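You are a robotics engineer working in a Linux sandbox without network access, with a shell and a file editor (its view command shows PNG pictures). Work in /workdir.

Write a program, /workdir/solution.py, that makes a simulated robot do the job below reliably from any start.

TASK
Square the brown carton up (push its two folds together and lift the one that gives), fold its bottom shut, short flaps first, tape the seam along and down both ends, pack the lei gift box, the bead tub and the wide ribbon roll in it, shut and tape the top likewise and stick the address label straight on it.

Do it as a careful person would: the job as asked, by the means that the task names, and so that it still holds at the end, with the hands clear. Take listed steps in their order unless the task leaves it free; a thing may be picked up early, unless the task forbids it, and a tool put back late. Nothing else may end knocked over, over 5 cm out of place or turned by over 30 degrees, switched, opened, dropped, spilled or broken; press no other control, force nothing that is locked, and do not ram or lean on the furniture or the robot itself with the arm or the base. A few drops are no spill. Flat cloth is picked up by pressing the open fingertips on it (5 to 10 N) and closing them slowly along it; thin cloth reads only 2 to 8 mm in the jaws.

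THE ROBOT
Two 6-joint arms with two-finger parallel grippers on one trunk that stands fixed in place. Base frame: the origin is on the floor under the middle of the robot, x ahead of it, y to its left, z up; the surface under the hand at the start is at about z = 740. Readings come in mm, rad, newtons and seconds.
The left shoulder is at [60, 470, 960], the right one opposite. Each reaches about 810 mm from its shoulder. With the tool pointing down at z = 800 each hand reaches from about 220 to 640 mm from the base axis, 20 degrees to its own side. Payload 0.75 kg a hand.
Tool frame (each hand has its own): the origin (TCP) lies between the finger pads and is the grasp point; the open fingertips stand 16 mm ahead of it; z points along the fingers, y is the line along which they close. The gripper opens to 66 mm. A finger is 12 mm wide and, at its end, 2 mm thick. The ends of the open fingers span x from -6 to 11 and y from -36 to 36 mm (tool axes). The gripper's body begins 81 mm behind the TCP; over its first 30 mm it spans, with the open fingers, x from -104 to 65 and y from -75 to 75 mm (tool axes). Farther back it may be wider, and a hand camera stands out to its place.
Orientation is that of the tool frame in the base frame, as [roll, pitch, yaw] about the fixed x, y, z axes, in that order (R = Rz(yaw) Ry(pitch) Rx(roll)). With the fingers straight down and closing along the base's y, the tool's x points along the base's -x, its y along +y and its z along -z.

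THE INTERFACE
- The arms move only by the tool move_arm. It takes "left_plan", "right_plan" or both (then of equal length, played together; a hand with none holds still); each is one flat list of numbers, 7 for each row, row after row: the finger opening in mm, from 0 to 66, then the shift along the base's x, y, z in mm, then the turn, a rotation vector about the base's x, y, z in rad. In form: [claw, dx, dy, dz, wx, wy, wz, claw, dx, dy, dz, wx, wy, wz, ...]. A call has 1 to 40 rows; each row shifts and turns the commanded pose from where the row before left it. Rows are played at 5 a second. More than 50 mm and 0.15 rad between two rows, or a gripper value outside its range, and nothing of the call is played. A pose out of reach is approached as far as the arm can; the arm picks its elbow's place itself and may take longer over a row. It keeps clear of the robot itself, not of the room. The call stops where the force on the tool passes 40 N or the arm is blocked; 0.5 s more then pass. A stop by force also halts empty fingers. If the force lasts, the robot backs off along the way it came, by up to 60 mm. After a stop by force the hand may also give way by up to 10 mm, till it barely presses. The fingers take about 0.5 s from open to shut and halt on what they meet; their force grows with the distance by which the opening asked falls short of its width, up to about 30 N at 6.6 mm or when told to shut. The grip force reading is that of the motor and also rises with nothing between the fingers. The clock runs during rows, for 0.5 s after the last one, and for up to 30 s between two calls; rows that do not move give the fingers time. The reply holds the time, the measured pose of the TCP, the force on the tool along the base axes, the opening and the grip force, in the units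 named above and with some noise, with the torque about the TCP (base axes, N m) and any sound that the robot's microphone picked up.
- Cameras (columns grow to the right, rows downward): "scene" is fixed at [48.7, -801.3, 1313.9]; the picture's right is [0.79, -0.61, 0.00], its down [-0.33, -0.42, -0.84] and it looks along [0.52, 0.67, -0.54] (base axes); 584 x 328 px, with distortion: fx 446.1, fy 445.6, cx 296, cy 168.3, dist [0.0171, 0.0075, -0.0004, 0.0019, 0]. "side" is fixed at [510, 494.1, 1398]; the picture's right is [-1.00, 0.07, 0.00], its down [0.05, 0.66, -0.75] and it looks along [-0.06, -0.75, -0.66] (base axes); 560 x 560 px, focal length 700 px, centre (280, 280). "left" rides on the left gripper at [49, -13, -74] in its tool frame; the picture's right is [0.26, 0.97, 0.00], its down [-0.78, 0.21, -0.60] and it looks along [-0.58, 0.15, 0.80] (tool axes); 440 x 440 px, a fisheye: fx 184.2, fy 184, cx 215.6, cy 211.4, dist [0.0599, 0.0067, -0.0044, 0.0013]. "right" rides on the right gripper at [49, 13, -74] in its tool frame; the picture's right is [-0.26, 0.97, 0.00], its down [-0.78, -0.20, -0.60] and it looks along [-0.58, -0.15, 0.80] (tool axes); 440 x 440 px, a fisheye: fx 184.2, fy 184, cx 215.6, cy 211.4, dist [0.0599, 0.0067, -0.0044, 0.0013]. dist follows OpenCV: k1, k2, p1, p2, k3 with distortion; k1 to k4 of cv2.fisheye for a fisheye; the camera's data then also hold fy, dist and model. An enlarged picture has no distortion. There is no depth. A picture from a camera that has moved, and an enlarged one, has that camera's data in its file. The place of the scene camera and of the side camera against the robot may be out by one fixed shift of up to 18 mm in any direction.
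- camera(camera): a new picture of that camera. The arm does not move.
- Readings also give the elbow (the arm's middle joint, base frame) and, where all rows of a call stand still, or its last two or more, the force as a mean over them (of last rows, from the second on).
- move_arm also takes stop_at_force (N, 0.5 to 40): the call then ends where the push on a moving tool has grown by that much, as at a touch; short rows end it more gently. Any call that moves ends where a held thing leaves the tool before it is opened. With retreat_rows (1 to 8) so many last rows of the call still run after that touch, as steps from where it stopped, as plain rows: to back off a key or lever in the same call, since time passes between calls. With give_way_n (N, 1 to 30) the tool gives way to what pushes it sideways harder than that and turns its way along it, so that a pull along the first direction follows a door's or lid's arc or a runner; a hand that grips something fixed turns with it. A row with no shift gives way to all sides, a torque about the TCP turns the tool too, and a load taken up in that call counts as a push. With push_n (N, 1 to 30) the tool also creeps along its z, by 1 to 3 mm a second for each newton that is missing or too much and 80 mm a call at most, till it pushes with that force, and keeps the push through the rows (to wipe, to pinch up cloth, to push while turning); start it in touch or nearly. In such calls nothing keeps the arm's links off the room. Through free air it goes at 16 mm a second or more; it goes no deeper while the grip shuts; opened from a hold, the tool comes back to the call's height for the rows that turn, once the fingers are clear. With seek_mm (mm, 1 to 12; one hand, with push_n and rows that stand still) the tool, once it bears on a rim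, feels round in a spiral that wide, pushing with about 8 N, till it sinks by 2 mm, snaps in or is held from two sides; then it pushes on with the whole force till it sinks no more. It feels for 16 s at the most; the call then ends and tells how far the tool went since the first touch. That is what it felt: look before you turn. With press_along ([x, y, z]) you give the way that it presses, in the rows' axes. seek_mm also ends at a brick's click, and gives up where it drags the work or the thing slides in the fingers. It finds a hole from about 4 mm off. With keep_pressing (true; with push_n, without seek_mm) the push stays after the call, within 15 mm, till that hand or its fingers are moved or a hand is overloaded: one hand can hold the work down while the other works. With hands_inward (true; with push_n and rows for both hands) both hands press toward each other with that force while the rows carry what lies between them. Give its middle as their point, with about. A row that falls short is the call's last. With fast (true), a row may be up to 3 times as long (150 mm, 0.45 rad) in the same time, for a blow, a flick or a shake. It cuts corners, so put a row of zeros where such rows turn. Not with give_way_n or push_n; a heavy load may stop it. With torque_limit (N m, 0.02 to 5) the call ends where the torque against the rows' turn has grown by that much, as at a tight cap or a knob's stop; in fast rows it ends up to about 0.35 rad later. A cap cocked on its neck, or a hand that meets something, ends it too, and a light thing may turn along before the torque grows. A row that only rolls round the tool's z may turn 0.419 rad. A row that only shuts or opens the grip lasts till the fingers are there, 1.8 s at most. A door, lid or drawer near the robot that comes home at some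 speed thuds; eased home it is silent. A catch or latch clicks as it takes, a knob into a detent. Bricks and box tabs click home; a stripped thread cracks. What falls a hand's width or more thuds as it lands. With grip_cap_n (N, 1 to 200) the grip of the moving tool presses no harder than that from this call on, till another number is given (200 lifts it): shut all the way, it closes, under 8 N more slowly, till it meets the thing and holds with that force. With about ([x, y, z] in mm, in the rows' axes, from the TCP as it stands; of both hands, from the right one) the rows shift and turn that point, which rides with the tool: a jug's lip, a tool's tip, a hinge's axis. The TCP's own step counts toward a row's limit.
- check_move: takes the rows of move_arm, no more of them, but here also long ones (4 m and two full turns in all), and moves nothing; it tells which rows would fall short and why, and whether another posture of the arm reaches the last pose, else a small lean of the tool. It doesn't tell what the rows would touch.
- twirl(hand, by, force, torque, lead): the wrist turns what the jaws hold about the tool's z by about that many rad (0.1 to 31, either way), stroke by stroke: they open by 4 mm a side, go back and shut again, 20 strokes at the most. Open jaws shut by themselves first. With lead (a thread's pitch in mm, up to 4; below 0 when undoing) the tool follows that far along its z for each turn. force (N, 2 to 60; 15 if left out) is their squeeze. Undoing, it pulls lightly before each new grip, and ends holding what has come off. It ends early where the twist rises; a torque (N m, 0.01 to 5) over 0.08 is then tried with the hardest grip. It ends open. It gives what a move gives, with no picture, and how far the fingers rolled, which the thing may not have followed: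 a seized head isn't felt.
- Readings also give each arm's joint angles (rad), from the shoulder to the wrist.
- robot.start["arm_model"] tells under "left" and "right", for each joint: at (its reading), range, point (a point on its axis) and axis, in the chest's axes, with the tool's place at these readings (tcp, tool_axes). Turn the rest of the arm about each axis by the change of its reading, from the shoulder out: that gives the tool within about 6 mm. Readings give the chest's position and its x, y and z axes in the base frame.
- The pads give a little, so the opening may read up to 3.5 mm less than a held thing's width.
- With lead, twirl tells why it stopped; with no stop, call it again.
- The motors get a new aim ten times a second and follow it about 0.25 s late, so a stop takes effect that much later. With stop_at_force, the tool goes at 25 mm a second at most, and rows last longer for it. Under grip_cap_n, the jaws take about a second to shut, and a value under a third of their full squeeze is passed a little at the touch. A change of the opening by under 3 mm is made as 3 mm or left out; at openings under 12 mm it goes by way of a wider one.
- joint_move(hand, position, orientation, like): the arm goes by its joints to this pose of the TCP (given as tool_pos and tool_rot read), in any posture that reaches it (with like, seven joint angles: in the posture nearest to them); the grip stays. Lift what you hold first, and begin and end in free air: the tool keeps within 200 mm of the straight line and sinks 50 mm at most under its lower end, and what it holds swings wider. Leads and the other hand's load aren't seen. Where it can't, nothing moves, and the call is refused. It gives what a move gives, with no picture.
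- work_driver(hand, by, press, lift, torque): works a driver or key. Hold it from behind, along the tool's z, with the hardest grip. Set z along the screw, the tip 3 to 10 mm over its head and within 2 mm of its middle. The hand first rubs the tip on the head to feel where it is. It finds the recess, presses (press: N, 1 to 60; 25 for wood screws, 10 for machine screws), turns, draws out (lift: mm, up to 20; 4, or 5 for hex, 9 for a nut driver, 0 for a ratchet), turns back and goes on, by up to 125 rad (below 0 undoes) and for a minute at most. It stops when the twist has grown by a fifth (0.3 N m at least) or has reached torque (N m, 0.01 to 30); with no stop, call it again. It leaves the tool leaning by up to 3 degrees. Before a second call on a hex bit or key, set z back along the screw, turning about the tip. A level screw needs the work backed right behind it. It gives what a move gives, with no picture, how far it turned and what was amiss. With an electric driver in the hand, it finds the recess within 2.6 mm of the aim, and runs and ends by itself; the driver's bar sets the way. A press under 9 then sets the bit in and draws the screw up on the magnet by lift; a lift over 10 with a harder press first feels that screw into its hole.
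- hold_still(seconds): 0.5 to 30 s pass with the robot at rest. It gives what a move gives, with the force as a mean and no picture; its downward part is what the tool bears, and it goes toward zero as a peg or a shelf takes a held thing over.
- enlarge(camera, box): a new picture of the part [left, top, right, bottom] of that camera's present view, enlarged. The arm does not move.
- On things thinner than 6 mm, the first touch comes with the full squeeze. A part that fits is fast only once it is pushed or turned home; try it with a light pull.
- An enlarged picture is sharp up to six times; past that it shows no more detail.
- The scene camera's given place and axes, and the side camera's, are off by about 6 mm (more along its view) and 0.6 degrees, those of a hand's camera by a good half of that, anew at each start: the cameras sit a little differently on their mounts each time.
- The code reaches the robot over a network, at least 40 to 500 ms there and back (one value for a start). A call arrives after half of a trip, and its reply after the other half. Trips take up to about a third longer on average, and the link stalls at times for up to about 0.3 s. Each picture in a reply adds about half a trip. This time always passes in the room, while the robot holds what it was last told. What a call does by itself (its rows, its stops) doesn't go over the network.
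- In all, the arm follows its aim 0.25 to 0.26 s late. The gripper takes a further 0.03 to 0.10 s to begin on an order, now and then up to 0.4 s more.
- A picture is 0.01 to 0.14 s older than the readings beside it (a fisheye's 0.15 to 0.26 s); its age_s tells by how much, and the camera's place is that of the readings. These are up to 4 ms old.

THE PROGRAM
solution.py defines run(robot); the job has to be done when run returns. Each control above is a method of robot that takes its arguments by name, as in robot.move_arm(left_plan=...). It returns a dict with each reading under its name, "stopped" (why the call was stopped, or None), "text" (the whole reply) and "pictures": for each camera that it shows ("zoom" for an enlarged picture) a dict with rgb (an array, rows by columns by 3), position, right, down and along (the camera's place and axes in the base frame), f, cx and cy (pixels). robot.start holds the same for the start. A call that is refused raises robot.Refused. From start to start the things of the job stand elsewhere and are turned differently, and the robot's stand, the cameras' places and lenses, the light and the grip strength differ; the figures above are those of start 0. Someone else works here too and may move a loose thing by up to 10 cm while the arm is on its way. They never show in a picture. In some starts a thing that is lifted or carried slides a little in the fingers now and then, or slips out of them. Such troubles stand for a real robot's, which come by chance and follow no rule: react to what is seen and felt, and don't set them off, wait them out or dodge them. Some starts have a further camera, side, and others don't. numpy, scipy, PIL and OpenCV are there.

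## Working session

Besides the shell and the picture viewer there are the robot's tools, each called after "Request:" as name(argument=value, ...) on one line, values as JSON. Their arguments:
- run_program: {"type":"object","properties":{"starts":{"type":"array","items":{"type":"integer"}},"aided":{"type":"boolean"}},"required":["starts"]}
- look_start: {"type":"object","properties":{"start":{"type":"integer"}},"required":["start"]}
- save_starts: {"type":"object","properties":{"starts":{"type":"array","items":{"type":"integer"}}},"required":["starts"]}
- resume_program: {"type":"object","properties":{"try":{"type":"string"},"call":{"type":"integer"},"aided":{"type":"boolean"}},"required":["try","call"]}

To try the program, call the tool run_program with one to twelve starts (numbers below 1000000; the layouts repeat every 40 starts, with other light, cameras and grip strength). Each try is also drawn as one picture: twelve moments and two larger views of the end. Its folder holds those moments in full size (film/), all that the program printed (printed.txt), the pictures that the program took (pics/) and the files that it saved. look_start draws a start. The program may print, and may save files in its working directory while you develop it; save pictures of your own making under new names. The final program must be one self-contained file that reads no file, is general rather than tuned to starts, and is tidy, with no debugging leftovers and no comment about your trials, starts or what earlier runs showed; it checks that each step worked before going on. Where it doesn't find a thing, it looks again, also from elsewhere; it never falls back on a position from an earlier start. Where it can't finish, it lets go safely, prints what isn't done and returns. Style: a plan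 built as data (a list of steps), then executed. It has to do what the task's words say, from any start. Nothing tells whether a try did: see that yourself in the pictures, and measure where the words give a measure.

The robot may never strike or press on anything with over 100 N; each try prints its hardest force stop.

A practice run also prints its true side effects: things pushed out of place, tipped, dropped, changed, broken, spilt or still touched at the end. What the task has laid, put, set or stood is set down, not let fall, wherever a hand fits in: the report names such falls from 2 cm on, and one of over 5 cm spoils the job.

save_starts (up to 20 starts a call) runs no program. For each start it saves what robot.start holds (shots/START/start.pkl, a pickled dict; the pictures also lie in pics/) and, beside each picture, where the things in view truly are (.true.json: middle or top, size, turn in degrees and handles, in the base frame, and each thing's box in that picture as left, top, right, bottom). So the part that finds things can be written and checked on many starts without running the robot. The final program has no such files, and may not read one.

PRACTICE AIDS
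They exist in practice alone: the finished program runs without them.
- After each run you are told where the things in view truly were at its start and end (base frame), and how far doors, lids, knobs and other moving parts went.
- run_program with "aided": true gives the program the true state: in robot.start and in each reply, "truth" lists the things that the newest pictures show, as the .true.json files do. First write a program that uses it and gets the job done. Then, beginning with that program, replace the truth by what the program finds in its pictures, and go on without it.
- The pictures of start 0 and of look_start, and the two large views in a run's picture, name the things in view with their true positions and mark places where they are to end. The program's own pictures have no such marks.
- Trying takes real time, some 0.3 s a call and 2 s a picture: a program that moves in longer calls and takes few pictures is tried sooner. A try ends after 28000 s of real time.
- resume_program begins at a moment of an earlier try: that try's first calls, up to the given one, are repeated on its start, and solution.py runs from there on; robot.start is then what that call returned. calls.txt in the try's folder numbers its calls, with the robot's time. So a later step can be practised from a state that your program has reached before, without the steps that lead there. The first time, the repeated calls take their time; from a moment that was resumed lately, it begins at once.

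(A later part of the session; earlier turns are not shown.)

View /workdir/tmp/m.png

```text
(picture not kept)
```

```bash
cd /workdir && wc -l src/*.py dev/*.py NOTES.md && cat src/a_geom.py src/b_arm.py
```

```text
   112 src/a_geom.py
   246 src/b_arm.py
   251 src/c_room.py
    90 src/d_sight.py
   498 src/f_job.py
    95 dev/exp.py
    14 dev/g.py
    48 dev/kin.py
   155 dev/lab.py
    15 dev/lay.py
    49 dev/mock.py
    58 dev/sfm.py
    41 dev/sfm2.py
    23 dev/spot.py
     7 dev/spot2.py
    12 dev/t_cal.py
    18 dev/top.py
    10 dev/trk.py
    94 NOTES.md
  1836 total
import numpy as np
from scipy.spatial.transform import Rotation

# ---------------------------------------------------------------- geometry

UP = np.array([0.0, 0.0, 1.0])


def vec(*values):
    return np.array(values, float)


def length(v):
    return np.linalg.norm(v, axis=-1)


def unit(v):
    return np.asarray(v, float) / length(v)[..., None]


def points(x, y, z):
    return np.stack(np.broadcast_arrays(x, y, z), -1).astype(float)


def rot(rotvec):
    return Rotation.from_rotvec(rotvec).as_matrix()


def rotvec(matrix):
    return Rotation.from_matrix(matrix).as_rotvec()


def axis_turn(degrees, i, j):
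    angle = np.radians(degrees)
    R = np.zeros(np.shape(angle) + (3, 3)) + np.eye(3)
    R[..., i, i] = R[..., j, j] = np.cos(angle)
    R[..., j, i], R[..., i, j] = np.sin(angle), -np.sin(angle)
    return R


def rot_x(degrees):
    return axis_turn(degrees, 1, 2)


def rot_y(degrees):
    return axis_turn(degrees, 2, 0)


def rot_z(degrees):
    return axis_turn(degrees, 0, 1)


def lean(heading, tilt, roll=0):
    """Tool axes for fingers that lean from straight down toward a heading (degrees)."""
    return rot_z(heading) @ rot_y(180 - tilt) @ rot_z(roll)


def aimed(along, closing):
    """Tool axes for fingers that point along one direction and close about along another."""
    z = unit(along)
    x = unit(np.cross(closing, z))
    return np.stack(np.broadcast_arrays(x, np.cross(z, x), z), -1)


def bearing(v):
    return np.degrees(np.arctan2(v[..., 1], v[..., 0]))


def wrap(degrees, period=360):
    return (degrees + period / 2) % period - period / 2


def grid(*ranges):
    """All combinations of the values, as one row for each range."""
    return np.array(np.meshgrid(*ranges, indexing="ij"), float).reshape(len(ranges), -1)


class Frame:
    """A rigid pose, or an array of them; calling it maps its own coordinates into the outer frame."""

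    def __init__(self, p=(0, 0, 0), R=np.eye(3)):
        self.p, self.R = np.array(p, float), np.array(R, float)

    def __call__(self, *point):
        return self.p + self.way(*point)

    def way(self, *direction):
        direction = np.asarray(direction[0], float) if len(direction) == 1 else points(*direction)
        return direction @ self.R.T if self.R.ndim == 2 else (self.R @ direction[..., None])[..., 0]

    def __matmul__(self, other):
        return Frame(self(other.p), self.R @ other.R)

    def inverse(self):
        back = Frame(R=np.swapaxes(self.R, -1, -2))
        return Frame(-back.way(self.p), back.R)

    def shifted(self, shift):
        return Frame(self.p + shift, self.R)

    def toward(self, other, part):
        turn = rot(part * rotvec(other.R @ self.R.T))
        return Frame(self.p + part * (other.p - self.p), turn @ self.R)

    @property
    def yaw(self):
        return bearing(self.R[..., 0])


def placed(own_point, at, R):
    """The pose with these axes that has its own point at a place."""
    return Frame(at - Frame(R=R).way(own_point), R)
from a_geom import *
import re
from dataclasses import dataclass, field, replace

# ---------------------------------------------------------------- the arms

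HANDS = ("left", "right")
OTHER = dict(zip(HANDS, HANDS[::-1]))
SHOULDER = {"left": vec(60, 470, 960), "right": vec(60, -470, 960)}
UPPER_ARM, FOREARM, HAND, CRANK = 305.85, 300.0, 199.7, 0.196
JOINT_RANGE = np.array([[-3.054, 3.054], [-1.815, 1.2217], [0.035, 3.107],
                        [-3.054, 3.054], [-1.8326, 2.199], [-3.054, 3.054]])
JOINT_SIGNS = {"left": vec(-1, 1, 1, -1, 1, -1), "right": np.ones(6)}
STIFFNESS = vec(65, 265, 227, 78, 37, 10.4) * 1e3   # N mm per rad
SAG = vec(0, 1.87, 2, 12, 10, 0) * 1e-6            # rad per N mm of the arm's own weight
FRICTION = vec(1, 3, 5.6, 4.6, 5, 4) * 1e-3         # rad that a moving joint trails by
LOAD_FRICTION = vec(0, 1.45, 0, 0, 0, 0) * 1e-6     # more of it, per N mm of weight


class Trouble(Exception):
    """A step did not come out as it should."""


def chain(hand, q):
    """The tool's pose, and each joint's place and axis."""
    d = np.moveaxis(np.degrees(q), -1, 0)
    waist = rot_z(d[0])
    elbow = SHOULDER[hand] + (waist @ rot_y(d[1] + np.degrees(CRANK)))[..., 2] * UPPER_ARM
    forearm = waist @ rot_y(d[1] + d[2]) @ rot_z(d[3])
    wrist = elbow + forearm[..., 2] * FOREARM
    R = forearm @ rot_y(d[4]) @ rot_z(d[5])
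    places = np.broadcast_arrays(SHOULDER[hand], SHOULDER[hand], elbow, wrist, wrist, wrist)
    axes = np.broadcast_arrays(UP, waist[..., 1], waist[..., 1], forearm[..., 2], forearm[..., 1], R[..., 2])
    return Frame(wrist + R[..., 2] * HAND, R), np.array(places), np.array(axes)


def posture(hand, pose, flip=1):
    """The joint angles that give a tool pose, with the wrist bent one way or the other, and the reach left."""
    w = pose(0, 0, -HAND) - SHOULDER[hand]
    spare = UPPER_ARM + FOREARM - length(w)
    d = np.clip(length(w), 10, UPPER_ARM + FOREARM - 0.01)
    rise = np.arccos((UPPER_ARM ** 2 + d * d - FOREARM ** 2) / (2 * UPPER_ARM * d))
    bend = np.arccos((d * d - UPPER_ARM ** 2 - FOREARM ** 2) / (2 * UPPER_ARM * FOREARM))
    q = [np.radians(bearing(w)), np.arctan2(length(w[..., :2]), w[..., 2]) - rise - CRANK, bend + CRANK]
    M = rot_y(-np.degrees(q[1] + q[2])) @ rot_z(-np.degrees(q[0])) @ pose.R
    q += [np.arctan2(flip * M[..., 1, 2], flip * M[..., 0, 2]), flip * np.arccos(np.clip(M[..., 2, 2], -1, 1)),
          np.arctan2(flip * M[..., 2, 1], -flip * M[..., 2, 0])]
    return np.stack(q, -1), spare


def torques(places, axes, point, force, joints=6):
    """Joint torques (N mm) of a force at a point that the first so many joints carry."""
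    torque = np.einsum("ij,ij->i", axes, np.cross(point - places, force))
    torque[joints:] = 0
    return torque


def own_weight(tool, places, axes):
    shoulder, _, elbow, wrist = places[:4]
    return (torques(places, axes, 0.3 * shoulder + 0.7 * elbow, -7.85 * UP, 2)
            + torques(places, axes, 0.4 * elbow + 0.6 * wrist, -7.26 * UP, 3)
            + torques(places, axes, tool(-10, 0, -120), -9.32 * UP))


@dataclass
class Aim:
    """Where a tool is to be, how far open, and with what force it is to push there."""
    pose: Frame = None
    grip: float = None
    push: np.ndarray = field(default_factory=lambda: np.zeros(3))
    carton: object = None   # the carton as it will be by then, where the move changes it
    flip: int = 1           # the way that the wrist is bent
    q: np.ndarray = None    # the joint angles, where the arm is to go there by its joints


class Arm:
    """Turns aims into rows, making up for the soft joints' sag and friction."""

    camera_error = Frame()                  # how its camera sits, against how it is said to
    contact = vec(0, 0, 12)                 # where in the tool frame its pushes act
    load, load_at = 0.0, vec(0, 0, 0)       # the weight that it carries, and where
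    cargo, holds = np.zeros((0, 4)), 0.0    # that thing as balls in the tool frame, and its width

    def __init__(self, hand, reading):
        self.hand = hand
        self.offset = np.zeros(6)   # true joint angles less their readings
        self.read(reading)
        self.restart(self.width, sagging=0.6)

    def empty(self):
        self.contact, self.load, self.cargo, self.holds = Arm.contact, Arm.load, Arm.cargo, Arm.holds

    def read(self, reading):
        get = lambda name: reading[f"{self.hand}_{name}"]
        self.reading = Frame(get("tool_pos"), Rotation.from_euler("xyz", get("tool_rot")).as_matrix())
        self.force = np.array(reading.get(f"{self.hand}_mean force") or get("force"), float)
        self.width = get("width")
        self.joints = np.delete(get("joint angles"), 2) * JOINT_SIGNS[self.hand]

    @property
    def pose(self):
        """Where the tool truly is."""
        true, read = (chain(self.hand, q)[0] for q in (self.joints + self.offset, self.joints))
        return true @ read.inverse() @ self.reading

    def restart(self, grip, sagging=0.0):
        """Take the measured pose as the commanded one, as the robot does after a stop."""
        self.q = self.loaded = self.joints + self.offset
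        self.aim = Aim(self.pose, min(grip, 66), flip=np.sign(self.q[4]))
        sag = sagging * SAG * own_weight(*chain(self.hand, self.q))
        self.command = chain(self.hand, self.joints - sag)[0] if sagging else self.reading
        self.slack = np.zeros(6)
        self.trim = np.zeros(6)

    def crept(self, push):
        """Account for the way that the robot has crept by itself to push with a force."""
        way = unit(push)
        pose = self.aim.pose.shifted(way * (way @ (self.pose.p - self.aim.pose.p)))
        self.order(replace(self.aim, pose=pose, push=self.aim.push + push))
        self.command = self.command.shifted(way * (way @ (self.wanted.p - self.command.p)))

    def order(self, aim):
        """The opening and the pose to command for an aim."""
        self.q, spare = posture(self.hand, aim.pose, aim.flip) if aim.q is None else (aim.q, 0)
        self.aim = replace(aim, flip=np.sign(self.q[4]), q=None)
        if spare < 0:
            raise Trouble(f"a place is out of the {self.hand} arm's reach")
        tool, places, axes = chain(self.hand, self.q)
        weight = own_weight(tool, places, axes)
        effort = (torques(places, axes, tool(self.contact), aim.push)
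                  + torques(places, axes, tool(self.load_at), self.load * UP))
        loaded = self.q + self.trim + effort / STIFFNESS
        self.slack = np.clip(self.slack + (loaded - self.loaded) / 0.004, -1, 1)
        self.loaded = loaded
        friction = FRICTION + LOAD_FRICTION * np.abs(weight)
        self.motors = loaded - self.offset - SAG * weight + 0.9 * friction * self.slack
        self.wanted = chain(self.hand, self.motors)[0]
        return aim.grip, self.wanted

    def row(self, grip, pose):
        shift, turn = pose.p - self.command.p, rotvec(pose.R @ self.command.R.T)
        shift *= min(1, 49.5 / (length(shift) + 1e-9))
        turn *= min(1, 0.149 / (length(turn) + 1e-9))
        self.command = Frame(self.command.p + shift, rot(turn) @ self.command.R)
        return [float(v) for v in (grip, *shift, *turn)]


class Arms:
    """Both arms, moved together through lists of aims."""

    def __init__(self, robot):
        self.robot = robot
        self.arm = {hand: Arm(hand, robot.start) for hand in HANDS}

    def __getitem__(self, hand):
        return self.arm[hand]

    def move(self, speed=150, turn=35, wait=0, may_stop=False, touch=None, press=None, **paths):
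        """Play left= and right= aims leg by leg, at so many mm and degrees a second."""
        paths = {h: list(p) if isinstance(p, list) else [p] for h, p in paths.items() if p}
        rows = {hand: [] for hand in paths}
        for leg in range(max(map(len, paths.values()))):
            legs, count = {}, 1
            for hand, path in paths.items():
                old = self[hand].aim
                new = path[leg] if leg < len(path) else old
                new = Aim(new) if isinstance(new, Frame) else new
                new = replace(new, pose=new.pose or old.pose, grip=old.grip if new.grip is None else new.grip)
                angle = np.degrees(length(rotvec(new.pose.R @ old.pose.R.T)))
                seconds = max(length(new.pose.p - old.pose.p) / speed, angle / turn, length(new.push - old.push) / 20)
                legs[hand], count = (old, self[hand].q, new), max(count, int(np.ceil(5 * seconds - 0.05)))
            for hand, (old, q, new) in legs.items():
                for part in np.arange(1, count + 1) / count:
                    rows[hand].append(self[hand].order(Aim(
                        old.pose.toward(new.pose, part), new.grip, old.push + part * (new.push - old.push),
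                        flip=old.flip, q=None if new.q is None else q + part * (new.q - q))))
        for hand in rows:
            rows[hand] += rows[hand][-1:] * wait
        if touch:
            return self.play(rows, True, stop_at_force=touch)
        if press is None:
            return self.play(rows, may_stop)
        done = self.play(rows, may_stop, push_n=float(np.linalg.norm(press)),
                         press_along=[float(v) for v in unit(press)])
        for hand in rows if done else ():
            self[hand].crept(np.array(press, float))
        return done

    def play(self, orders, may_stop=False, **options):
        """Send orders as rows. An empty hand that has only brushed past something goes on."""
        while any(orders.values()):
            reply = self.robot.move_arm(**options, **{
                f"{hand}_plan": [v for order in some[:40] for v in self[hand].row(*order)]
                for hand, some in orders.items()})
            why = reply["stopped"] or "".join(f"{key}: {reply[key]}" for key in reply if "out of reach" in key)
            brushed = re.search(r"row (\d+) \((\w+) hand\): the held thing left", why)
            brushed = brushed and not self[brushed[2]].holds and int(brushed[1])
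            for hand, arm in self.arm.items():
                arm.read(reply)
                if reply["stopped"]:
                    arm.command = arm.reading
                if why and not brushed and hand in orders:
                    arm.restart(orders[hand][0][0], sagging=0 if reply["stopped"] else 1)
                elif reply["stopped"] and hand not in orders:
                    self.robot.move_arm(**{f"{hand}_plan": arm.row(*arm.order(arm.aim)) + arm.row(*arm.order(arm.aim))})
            if why and not brushed:
                if may_stop:
                    return False
                raise Trouble("a move ended early: " + why)
            orders = {hand: some[min(brushed, len(some) - 1) if brushed else 40:] for hand, some in orders.items()}
        return True

    def swing(self, hand, aim):
        """Go a short way by the joints, as rows cannot where the wrist is straight."""
        arm = self[hand]
        arm.command = arm.order(aim)[1]
        reply = self.robot.joint_move(hand=hand, position=arm.command.p.tolist(),
                                      orientation=Rotation.from_matrix(arm.command.R).as_euler("xyz").tolist(),
                                      like=np.insert(arm.motors * JOINT_SIGNS[hand], 2, 0).tolist())
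        for each in self.arm.values():
            each.read(reply)
        if reply["stopped"]:
            arm.restart(aim.grip)
            raise Trouble("a move ended early: " + reply["stopped"])

    def rest(self, seconds):
        reply = self.robot.hold_still(seconds=seconds)
        for arm in self.arm.values():
            arm.read(reply)

    def squeeze(self, hand, force=200):
        """Shut the fingers with no more than this force."""
        arm = self[hand]
        self.play({hand: [arm.order(replace(arm.aim, grip=0))] * 6}, grip_cap_n=force)
        return arm.width

    def settle(self, *hands, within=1.5, tries=2):
        """Trim the commands until the free-standing tools read as aimed."""
        for _ in range(tries):
            off = [h for h in hands if np.linalg.norm(self[h].pose.p - self[h].aim.pose.p) > within]
            if not off:
                return
            for hand in off:
                arm = self[hand]
                arm.trim += 0.8 * np.clip(arm.q - posture(hand, arm.pose, arm.aim.flip)[0], -0.03, 0.03)
            self.move(**{hand: self[hand].aim for hand in off})
```

```bash
cd /workdir && cat src/c_room.py src/d_sight.py
```

```text
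from b_arm import *
from scipy.spatial.distance import cdist

# ---------------------------------------------------------------- keeping clear

# The hand as balls (x, y, z, radius) in the tool frame; a finger's y counts from its tip's inner face.
FINGER_BALLS = np.array([(x, y, z, r) for xs, y, z, r in [
    ((-1.5, 5.5), 1.2, 14.5, 1.5), ((-3, 6), 2.7, 8, 2.3), ((-5, 6), 4.5, 0, 3), ((-7, 6), 7.3, -10, 5),
    ((-8, 6), 10, -20, 7), ((-12, 12), 13, -35, 8.5), ((-17, 17), 16, -50, 10), ((-17, 17), 17, -68, 10)]
    for x in xs])
BODY_BALLS = np.array(
    [(x, y, -90, 12) for x in (-9, 9) for y in (-66, -46, 46, 66)]
    + [(x, y, -90, 12) for x in (-17, 17) for y in (-24, 0, 24)]
    + [(x, y, -117, 18) for x in (-28, -6) for y in (-12, 12)]
    + [(x, y, z, 13) for x in (-107, -76) for y in (-13, 13) for z in (-103, -126)]
    + [(50, 0, -85, 22), (-52, 0, -135, 15), (0, 0, -150, 30), (0, 0, -175, 30), (0, 0, -200, 32)], float)


def arm_balls(hand, q, width, cargo=np.zeros((0, 4)), grown=True):
    """The whole arm as balls, each grown by the room that it is to keep: none at the fingertips."""
    tool, (shoulder, _, elbow, wrist, _, _), _ = chain(hand, q)
    fingers = FINGER_BALLS + (0, width / 2, 0, 0)
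    balls = np.vstack([fingers, fingers * (1, -1, 1, 1), BODY_BALLS])
    balls[:, 3] += grown * np.minimum(0.11 * (16 - balls[:, 2]) - 4, 12)
    balls = np.vstack([balls, cargo])
    links = np.concatenate([np.linspace(wrist, elbow, 9)[1:], np.linspace(elbow, shoulder, 8)[1:4]])
    centres = np.concatenate([tool.p[..., None, :] + balls[:, :3] @ np.swapaxes(tool.R, -1, -2),
                              np.moveaxis(links, 0, -2)], -2)
    radii = np.r_[balls[:, 3], np.full(len(links), 46)]
    return np.concatenate([centres, np.broadcast_to(radii[:, None], centres[..., :1].shape)], -1)


@dataclass
class Block:
    """A box or an upright drum: the pose of its middle, and its size."""
    pose: Frame
    size: tuple
    round: bool = False

    def corners(self):
        return self.pose(grid((-1, 1), (-1, 1), (-1, 1)).T * self.size / 2)

    def distance(self, at):
        own = (at - self.pose.p) @ self.pose.R
        x, y, z = np.moveaxis(np.abs(own) - np.asarray(self.size) / 2, -1, 0)
        if self.round:
            x, y = length(own[..., :2]) - self.size[0] / 2, -np.inf
        outside = np.sqrt(np.maximum(x, 0) ** 2 + np.maximum(y, 0) ** 2 + np.maximum(z, 0) ** 2)
        return outside + np.minimum(np.maximum(np.maximum(x, y), z), 0)


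def distances(balls, blocks, others=None):
    """How far each ball is from the nearest block or other ball."""
    flat = balls.reshape(-1, 4)
    nearest = np.min([block.distance(flat[:, :3]) for block in blocks], 0)
    if others is not None:
        nearest = np.minimum(nearest, (cdist(flat[:, :3], others[:, :3]) - others[:, 3]).min(1) + 6)
    return (nearest - flat[:, 3]).reshape(balls.shape[:-1])


TABLE_Z = 740.0
PLATFORM = [Block(Frame((0, 0, 735)), (360, 1400, 200))] + [
    Block(Frame((60, y, 880)), (200, 180, 170)) for y in (470, -470)]

# ---------------------------------------------------------------- the carton

CARD, FLAP = 3.2, 76.0
WALLS = [(220.0, 101.0), (150.0, 94.0)] * 2   # length and height, in turn round the carton


@dataclass
class Carton:
    """The carton about its middle: x along the long walls, z along the folds between the walls."""
    pose: Frame
    angle: float = 90.0              # between the first wall and the second
    upper: tuple = (0, 0, 0, 0)      # how far each flap at the +z end is folded in
    lower: tuple = (0, 0, 0, 0)

    def wall(self, i):
        """The middle of a wall, with x along it and y into the carton."""
        turn = rot_z(180 * (i // 2) + self.angle * (i % 2))
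        across = rot_z(180 * ((i + 1) // 2) + self.angle * ((i + 1) % 2))[:, 0] * WALLS[i - 1][0] / 2
        return self.pose @ Frame(-across - turn[:, 1] * CARD / 2, turn)

    def flap(self, i, angle=None, end=1):
        """The middle of a flap's crease, with z toward its free edge and y out of its inner face."""
        if angle is None:
            angle = (self.upper if end > 0 else self.lower)[i]
        return self.wall(i) @ Frame((0, 0, end * WALLS[i][1] / 2), rot_y(90 - 90 * end) @ rot_x(-angle))

    def blocks(self):
        blocks = [Block(self.wall(i), (length, CARD, height)) for i, (length, height) in enumerate(WALLS)]
        for end in (1, -1):
            blocks += [Block(self.flap(i, end=end) @ Frame((0, 0, FLAP / 2)), (length - 6, CARD, FLAP))
                       for i, (length, _) in enumerate(WALLS)]
        return blocks

    def opened(self, angle):
        """The same carton opened to another angle, with its first wall where it is."""
        other = replace(self, angle=angle)
        return replace(other, pose=other.pose.shifted(self.wall(0).p - other.wall(0).p))

    def set_down(self, pose, height=0):
        """The same carton in another pose, raised or sunk till it stands so high above the table."""
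        lowest = min(block.corners()[:, 2].min() for block in replace(self, pose=pose).blocks())
        return replace(self, pose=pose.shifted((TABLE_Z + height - lowest) * UP))

    def renamed(self):
        """The same carton, with its axes turned so that its ends change names."""
        swap = lambda flaps: tuple(flaps[i] for i in (2, 1, 0, 3))
        return Carton(self.pose @ Frame(R=rot_x(180)), 180 - self.angle, swap(self.lower), swap(self.upper))


# ---------------------------------------------------------------- the tape gun
# Its axes, as it lies: x from the handle to the nose, y the way that the tape trails, z up.

GUN_GRIP, GUN_ROLL, ROLLER = vec(-43, -17, -4), vec(35.5, 8.5, -1), vec(141.5, -50.5, -1)
ROLLER_RADIUS, GUN_WEIGHT, HANDLE_WIDTH = 12.0, 3.0, 21.8
GUN_BALLS = np.array([(x, -17, 0, 22) for x in (-140, -115, -90, -65)]
                     + [(*(GUN_ROLL + rot_z(a)[:, 0] * 28), 34) for a in range(0, 360, 60)]
                     + [(x, y, -26, 12) for x in (-30, 0, 30, 60) for y in (-20, 15)]
                     + [(x, y - x / 2, -26, 12) for x in (80, 100, 120) for y in (14, 32)]
                     + [(*(ROLLER + (0, 0, z)), 5) for z in (-26, 22)])


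def gun_blocks(pose):
    return [Block(pose @ Frame(middle), size) for middle, size in (
        ((-88, -17, -6), (130, 22, 45)), (GUN_ROLL, (100, 100, 56)), (ROLLER - (20, -10, 0), (64, 44, 56)))]


# ---------------------------------------------------------------- choosing postures and ways


class Room:
    """What stands round the arms, and the choice of postures and ways that keep clear of it."""

    ENOUGH = vec(25, 12, 12, 12)   # spare reach (mm), wrist bend and joint travel (degrees), room (mm)

    def __init__(self, arms):
        self.arms = arms
        self.things = {"robot": PLATFORM, "table": [Block(Frame((600, 0, TABLE_Z - 20)), (800, 2000, 40))]}
        self.carton = None

    def blocks(self, carton=None, without=()):
        carton = carton or self.carton
        things = dict(self.things, carton=carton.blocks() if carton else [])
        return [block for name, blocks in things.items() if name not in without for block in blocks]

    def balls(self, hand, aim=None):
        arm = self.arms[hand]
        aim = aim or arm.aim
        return arm_balls(hand, posture(hand, aim.pose, aim.flip)[0], max(aim.grip, arm.holds), arm.cargo)

    def choose(self, hand, path, options, cost=0, beside=None, without=(), least=0, flips=(1, -1)):
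        """Of the lists of aims path(*option), one for each column of options, the easiest to follow.

        With beside, the other hand follows those aims meanwhile; if it is empty, that hand is left out.
        """
        arm, other = self.arms[hand], OTHER[hand]
        flip = np.repeat(flips, options.shape[1])
        cost = np.tile(np.broadcast_to(cost, options.shape[1]), len(flips)) + 0.03 * (flip != arm.aim.flip)
        options, count = np.tile(options, len(flips)), len(flip)
        aims = path(*options)
        beside = [self.arms[other].aim] if beside is None else beside
        others = [self.balls(other, beside[min(i, len(beside) - 1)]) if beside else None
                  for i in range(len(aims))]
        solved = [posture(hand, aim.pose.shifted(np.zeros((count, 3))), flip) for aim in aims]
        q, reach = np.array([q for q, _ in solved]), np.min([spare for _, spare in solved], 0) - 5
        low, high = JOINT_RANGE.T + arm.offset
        travel = np.degrees(np.minimum(q - low, high - q).min((0, 2))) - 3
        travel -= 99 * (np.abs(np.diff(q, axis=0)).max((0, 2), initial=0) > 2)
        margins = np.column_stack([reach, np.degrees(abs(q[..., 4]).min(0)) - 16, travel, np.full(count, 99)])
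        blocks = [self.blocks(aim.carton, without) for aim in aims]

        def merit():
            ease = np.minimum(margins / self.ENOUGH, 1)
            return (2 * ease - ease ** 2).sum(1) - cost - 9 * (margins.min(1) < least)

        hope = merit()
        order = np.argsort(-hope)
        for first in range(0, count, 64):
            some = order[first:first + 64]
            for i, aim in enumerate(aims):
                balls = arm_balls(hand, q[i, some], max(aim.grip, arm.holds), arm.cargo)
                room = distances(balls, blocks[i], others[i])
                room = np.where((balls[..., 3] < 6) & (room > 0), 99, room).min(1)
                margins[some, 3] = np.minimum(margins[some, 3], room)
            seen = order[:first + 64]
            best = seen[merit()[seen].argmax()]
            if len(seen) == count or merit()[best] >= hope[order[len(seen)]]:
                break
        self.margins, self.chosen = margins[best], options[:, best]
        if margins[best].min() < least:
            raise Trouble(f"the {hand} arm has no room for a move")
        return [replace(aim, flip=flip[best]) for aim in path(*self.chosen)]

    def way(self, hand, aim, others):
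        """Postures that lead to an aim through free air."""
        arm, blocks, random = self.arms[hand], self.blocks(), np.random.default_rng(0)
        start, end = arm.q, posture(hand, aim.pose, aim.flip)[0]

        def room(q):
            balls = arm_balls(hand, q, max(aim.grip, arm.holds), arm.cargo)
            balls[..., 3] = np.maximum(balls[..., 3], 10)
            return balls[..., :3], distances(balls, blocks, others)

        def clear(q):
            """Parts that begin or end close to something have to draw away from it steadily."""
            places, left = room(q)
            needed = [there - 2 + 0.15 * length(places - place) for place, there in ends]
            return np.all(left >= np.minimum(10, np.minimum(*needed)))

        ends = room(start), room(end)
        for spread in (0, 0.12, 0.12, 0.25, 0.25, 0.25, 0.4, 0.4, 0.4, 0.6, 0.6, 0.6, 0.9, 0.9):
            count = 40 if spread else 1
            bump = spread * (random.normal(size=(count, 1, 6)) + random.normal(size=(count, 2, 6)) / 3
                             - (0, 0.7, 0, 0, 0, 0))
            vias = start + (end - start) * abs([[0], [1]] - random.random((count, 2, 1)) ** 3 / 2) + bump
            vias = np.clip(vias, np.maximum(JOINT_RANGE[:, 0] + 0.15, (-2, -2, 0.5, -3, -3, -3)),
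                           JOINT_RANGE[:, 1] - 0.15) if spread else vias
            for via in vias[np.argsort(length(bump[:, 0]))]:
                corners = np.vstack([start, via, end])
                along = np.r_[0, np.cumsum(np.abs(np.diff(corners, axis=0) * (2, 2, 2, 1, 1, 1)).max(1) + 1e-6)]
                at = lambda parts: np.column_stack([np.interp(parts * along[-1], along, c) for c in corners.T])
                if all(clear(at(np.linspace(0, 1, n)[1:-1])) for n in (10, int(along[-1] / 0.035) + 3)):
                    steps = np.r_[0.3, 0.7, np.ones(int(along[-1] / 0.11)), 0.7, 0.3]
                    return at(np.cumsum(steps) / steps.sum())
        raise Trouble(f"the {hand} arm finds no free way")

    def travel(self, **aims):
        """Bring the hands to their aims, together where their ways lie apart."""
        ways, sweeps = {}, {}
        for hand in sorted(aims, key=lambda h: -distances(self.balls(h, aims[h]), PLATFORM,
                                                           self.balls(OTHER[h])).min()):
            arm, other = self.arms[hand], OTHER[hand]
            qs = self.way(hand, aims[hand], self.balls(other, aims[other] if other in ways else None))
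            ways[hand] = [Aim(chain(hand, q)[0], aims[hand].grip, q=q) for q in qs]
            sweeps[hand] = arm_balls(hand, np.vstack([arm.q, qs[::-2]]), 66, arm.cargo).reshape(-1, 4)
        straight = {hand: [i for i, aim in enumerate(way) if abs(aim.q[4]) < 0.22] for hand, way in ways.items()}
        apart = len(ways) == 1 or distances(sweeps["left"], PLATFORM, sweeps["right"]).min() > 5
        if apart and not any(straight.values()):
            self.arms.move(**ways, speed=240, turn=42)
            return
        for hand, way in ways.items():
            done = 0
            for i in straight[hand] + [len(way)]:
                if i > done:
                    self.arms.move(**{hand: way[done:i]}, speed=240, turn=42)
                if i < len(way) and (i + 1 not in straight[hand] or i % 6 == 0):
                    self.arms.swing(hand, way[min(i + 1, len(way) - 1)])
                done = i + 1
from c_room import *
import cv2

# ---------------------------------------------------------------- the hand cameras


class View:
    """A hand camera's picture, with the posture that it was taken in."""

    def __init__(self, picture, arm):
        self.rgb, self.hand, self.joints = picture["rgb"], arm.hand, arm.joints
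        self.focal, self.centre = vec(picture["f"], picture["fy"]), vec(picture["cx"], picture["cy"])
        self.lens = np.r_[picture["dist"][::-1], 1]
        axes = Rotation.from_matrix(np.column_stack([picture[name] for name in ("right", "down", "along")]))
        self.mount = chain(arm.hand, arm.joints)[0].inverse() @ Frame(picture["position"], axes.as_matrix())
        self.place(arm)

    def place(self, arm):
        self.pose = chain(arm.hand, self.joints + arm.offset)[0] @ self.mount @ arm.camera_error

    def pixels(self, at):
        own = (at - self.pose.p) @ self.pose.R
        off = length(own[..., :2]) + 1e-9
        angle = np.minimum(np.arctan2(off, own[..., 2]), 2)
        return self.centre + self.focal * own[..., :2] * (angle * np.polyval(self.lens, angle ** 2) / off)[..., None]

    def rays(self, pixels):
        """The directions of pixels, in the camera's axes."""
        flat = (pixels - self.centre) / self.focal
        angle = off = length(flat)[..., None] + 1e-9
        for _ in range(10):
            angle = off / np.polyval(self.lens, angle ** 2)
        return np.concatenate([flat * np.sin(angle) / off, np.cos(angle)], -1)

    def on_level(self, pixels, z):
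        way = self.pose.way(self.rays(pixels))
        return self.pose.p + way * (z - self.pose.p[2]) / np.minimum(way[..., 2:], -1e-6)


def matched_rays(views):
    """For every detail that two views share: the views' numbers, and its direction in each."""
    sift, features, matches = cv2.SIFT_create(700, contrastThreshold=0.015, enable_precise_upscale=True), [], []
    greys = [cv2.cvtColor(view.rgb, cv2.COLOR_RGB2GRAY) for view in views]
    brightest = {hand: np.percentile([g for g, view in zip(greys, views) if view.hand == hand], 85, axis=0)
                 for hand in HANDS}
    for i, (view, grey) in enumerate(zip(views, greys)):
        past_the_hand = brightest[view.hand] > 0.55 * np.percentile(brightest[view.hand], 90)
        keys, looks = sift.detectAndCompute(grey, cv2.erode(np.uint8(past_the_hand), np.ones((9, 9))))
        if len(keys) < 8:
            continue
        rays, looks = view.rays(np.array([key.pt for key in keys])), np.sqrt(looks / looks.sum(1, keepdims=True))
        for j, other_rays, other_looks in features:
            unlike = 1 - looks @ other_looks.T
            nearest, (first, second) = unlike.argmin(1), np.partition(unlike, 1)[:, :2].T
            sure = (first < 0.64 * second) & (unlike.argmin(0)[nearest] == np.arange(len(nearest)))
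            if sure.sum() >= 8:
                matches.append((np.full(sure.sum(), i), np.full(sure.sum(), j), rays[sure], other_rays[nearest[sure]]))
        features.append((i, rays, looks))
    if len(matches) < len(views):
        raise Trouble("the cameras show too few details")
    return [np.concatenate(column) for column in zip(*matches)]


def calibrate(arms, views):
    """Find the joints' offsets and the cameras' seats with which the rays to shared details meet."""
    first, second, first_rays, second_rays = matched_rays(views)
    likely = np.r_[np.full(6, 0.05), 3, 3, 7, np.full(3, 0.006)]
    numbers = {hand: [i for i, view in enumerate(views) if view.hand == hand] for hand in HANDS}
    joints, mounts = np.array([view.joints for view in views]), [view.mount for view in views]

    def misses(guess):
        cameras = Frame([mount.p for mount in mounts], [mount.R for mount in mounts])
        for (hand, own), errors in zip(numbers.items(), guess.reshape(2, -1) * likely):
            arms[hand].offset, arms[hand].camera_error = errors[:6], Frame(errors[6:9], rot(errors[9:]))
            true = (chain(hand, joints[own] + errors[:6])[0] @ Frame(cameras.p[own], cameras.R[own])
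                    @ arms[hand].camera_error)
            cameras.p[own], cameras.R[own] = true.p, true.R
        a, b = Frame(R=cameras.R[first]).way(first_rays), Frame(R=cameras.R[second]).way(second_rays)
        between = unit(cameras.p[second] - cameras.p[first] + 1e-6)
        planes = np.cross(between, a), np.cross(between, b)
        return (planes[0] * b).sum(1) / (length(np.hstack(planes)) + 1e-6)

    guess, pair = np.zeros(24), first * len(views) + second
    for scale in np.r_[np.geomspace(0.05, 0.002, 14), 0.002, 0.002]:
        miss = misses(guess)
        slopes = np.array([(misses(guess + 0.01 * step) - miss) / 0.01 for step in np.eye(24)])
        weight = 1 / (1 + (miss / scale) ** 2) ** 2
        weight *= (np.bincount(pair, weight) / np.maximum(np.bincount(pair), 12))[pair] / scale ** 2
        guess -= np.linalg.solve((slopes * weight) @ slopes.T + np.eye(24), slopes @ (weight * miss) + guess)
    return np.sum(np.abs(misses(guess)) < 0.002)
```

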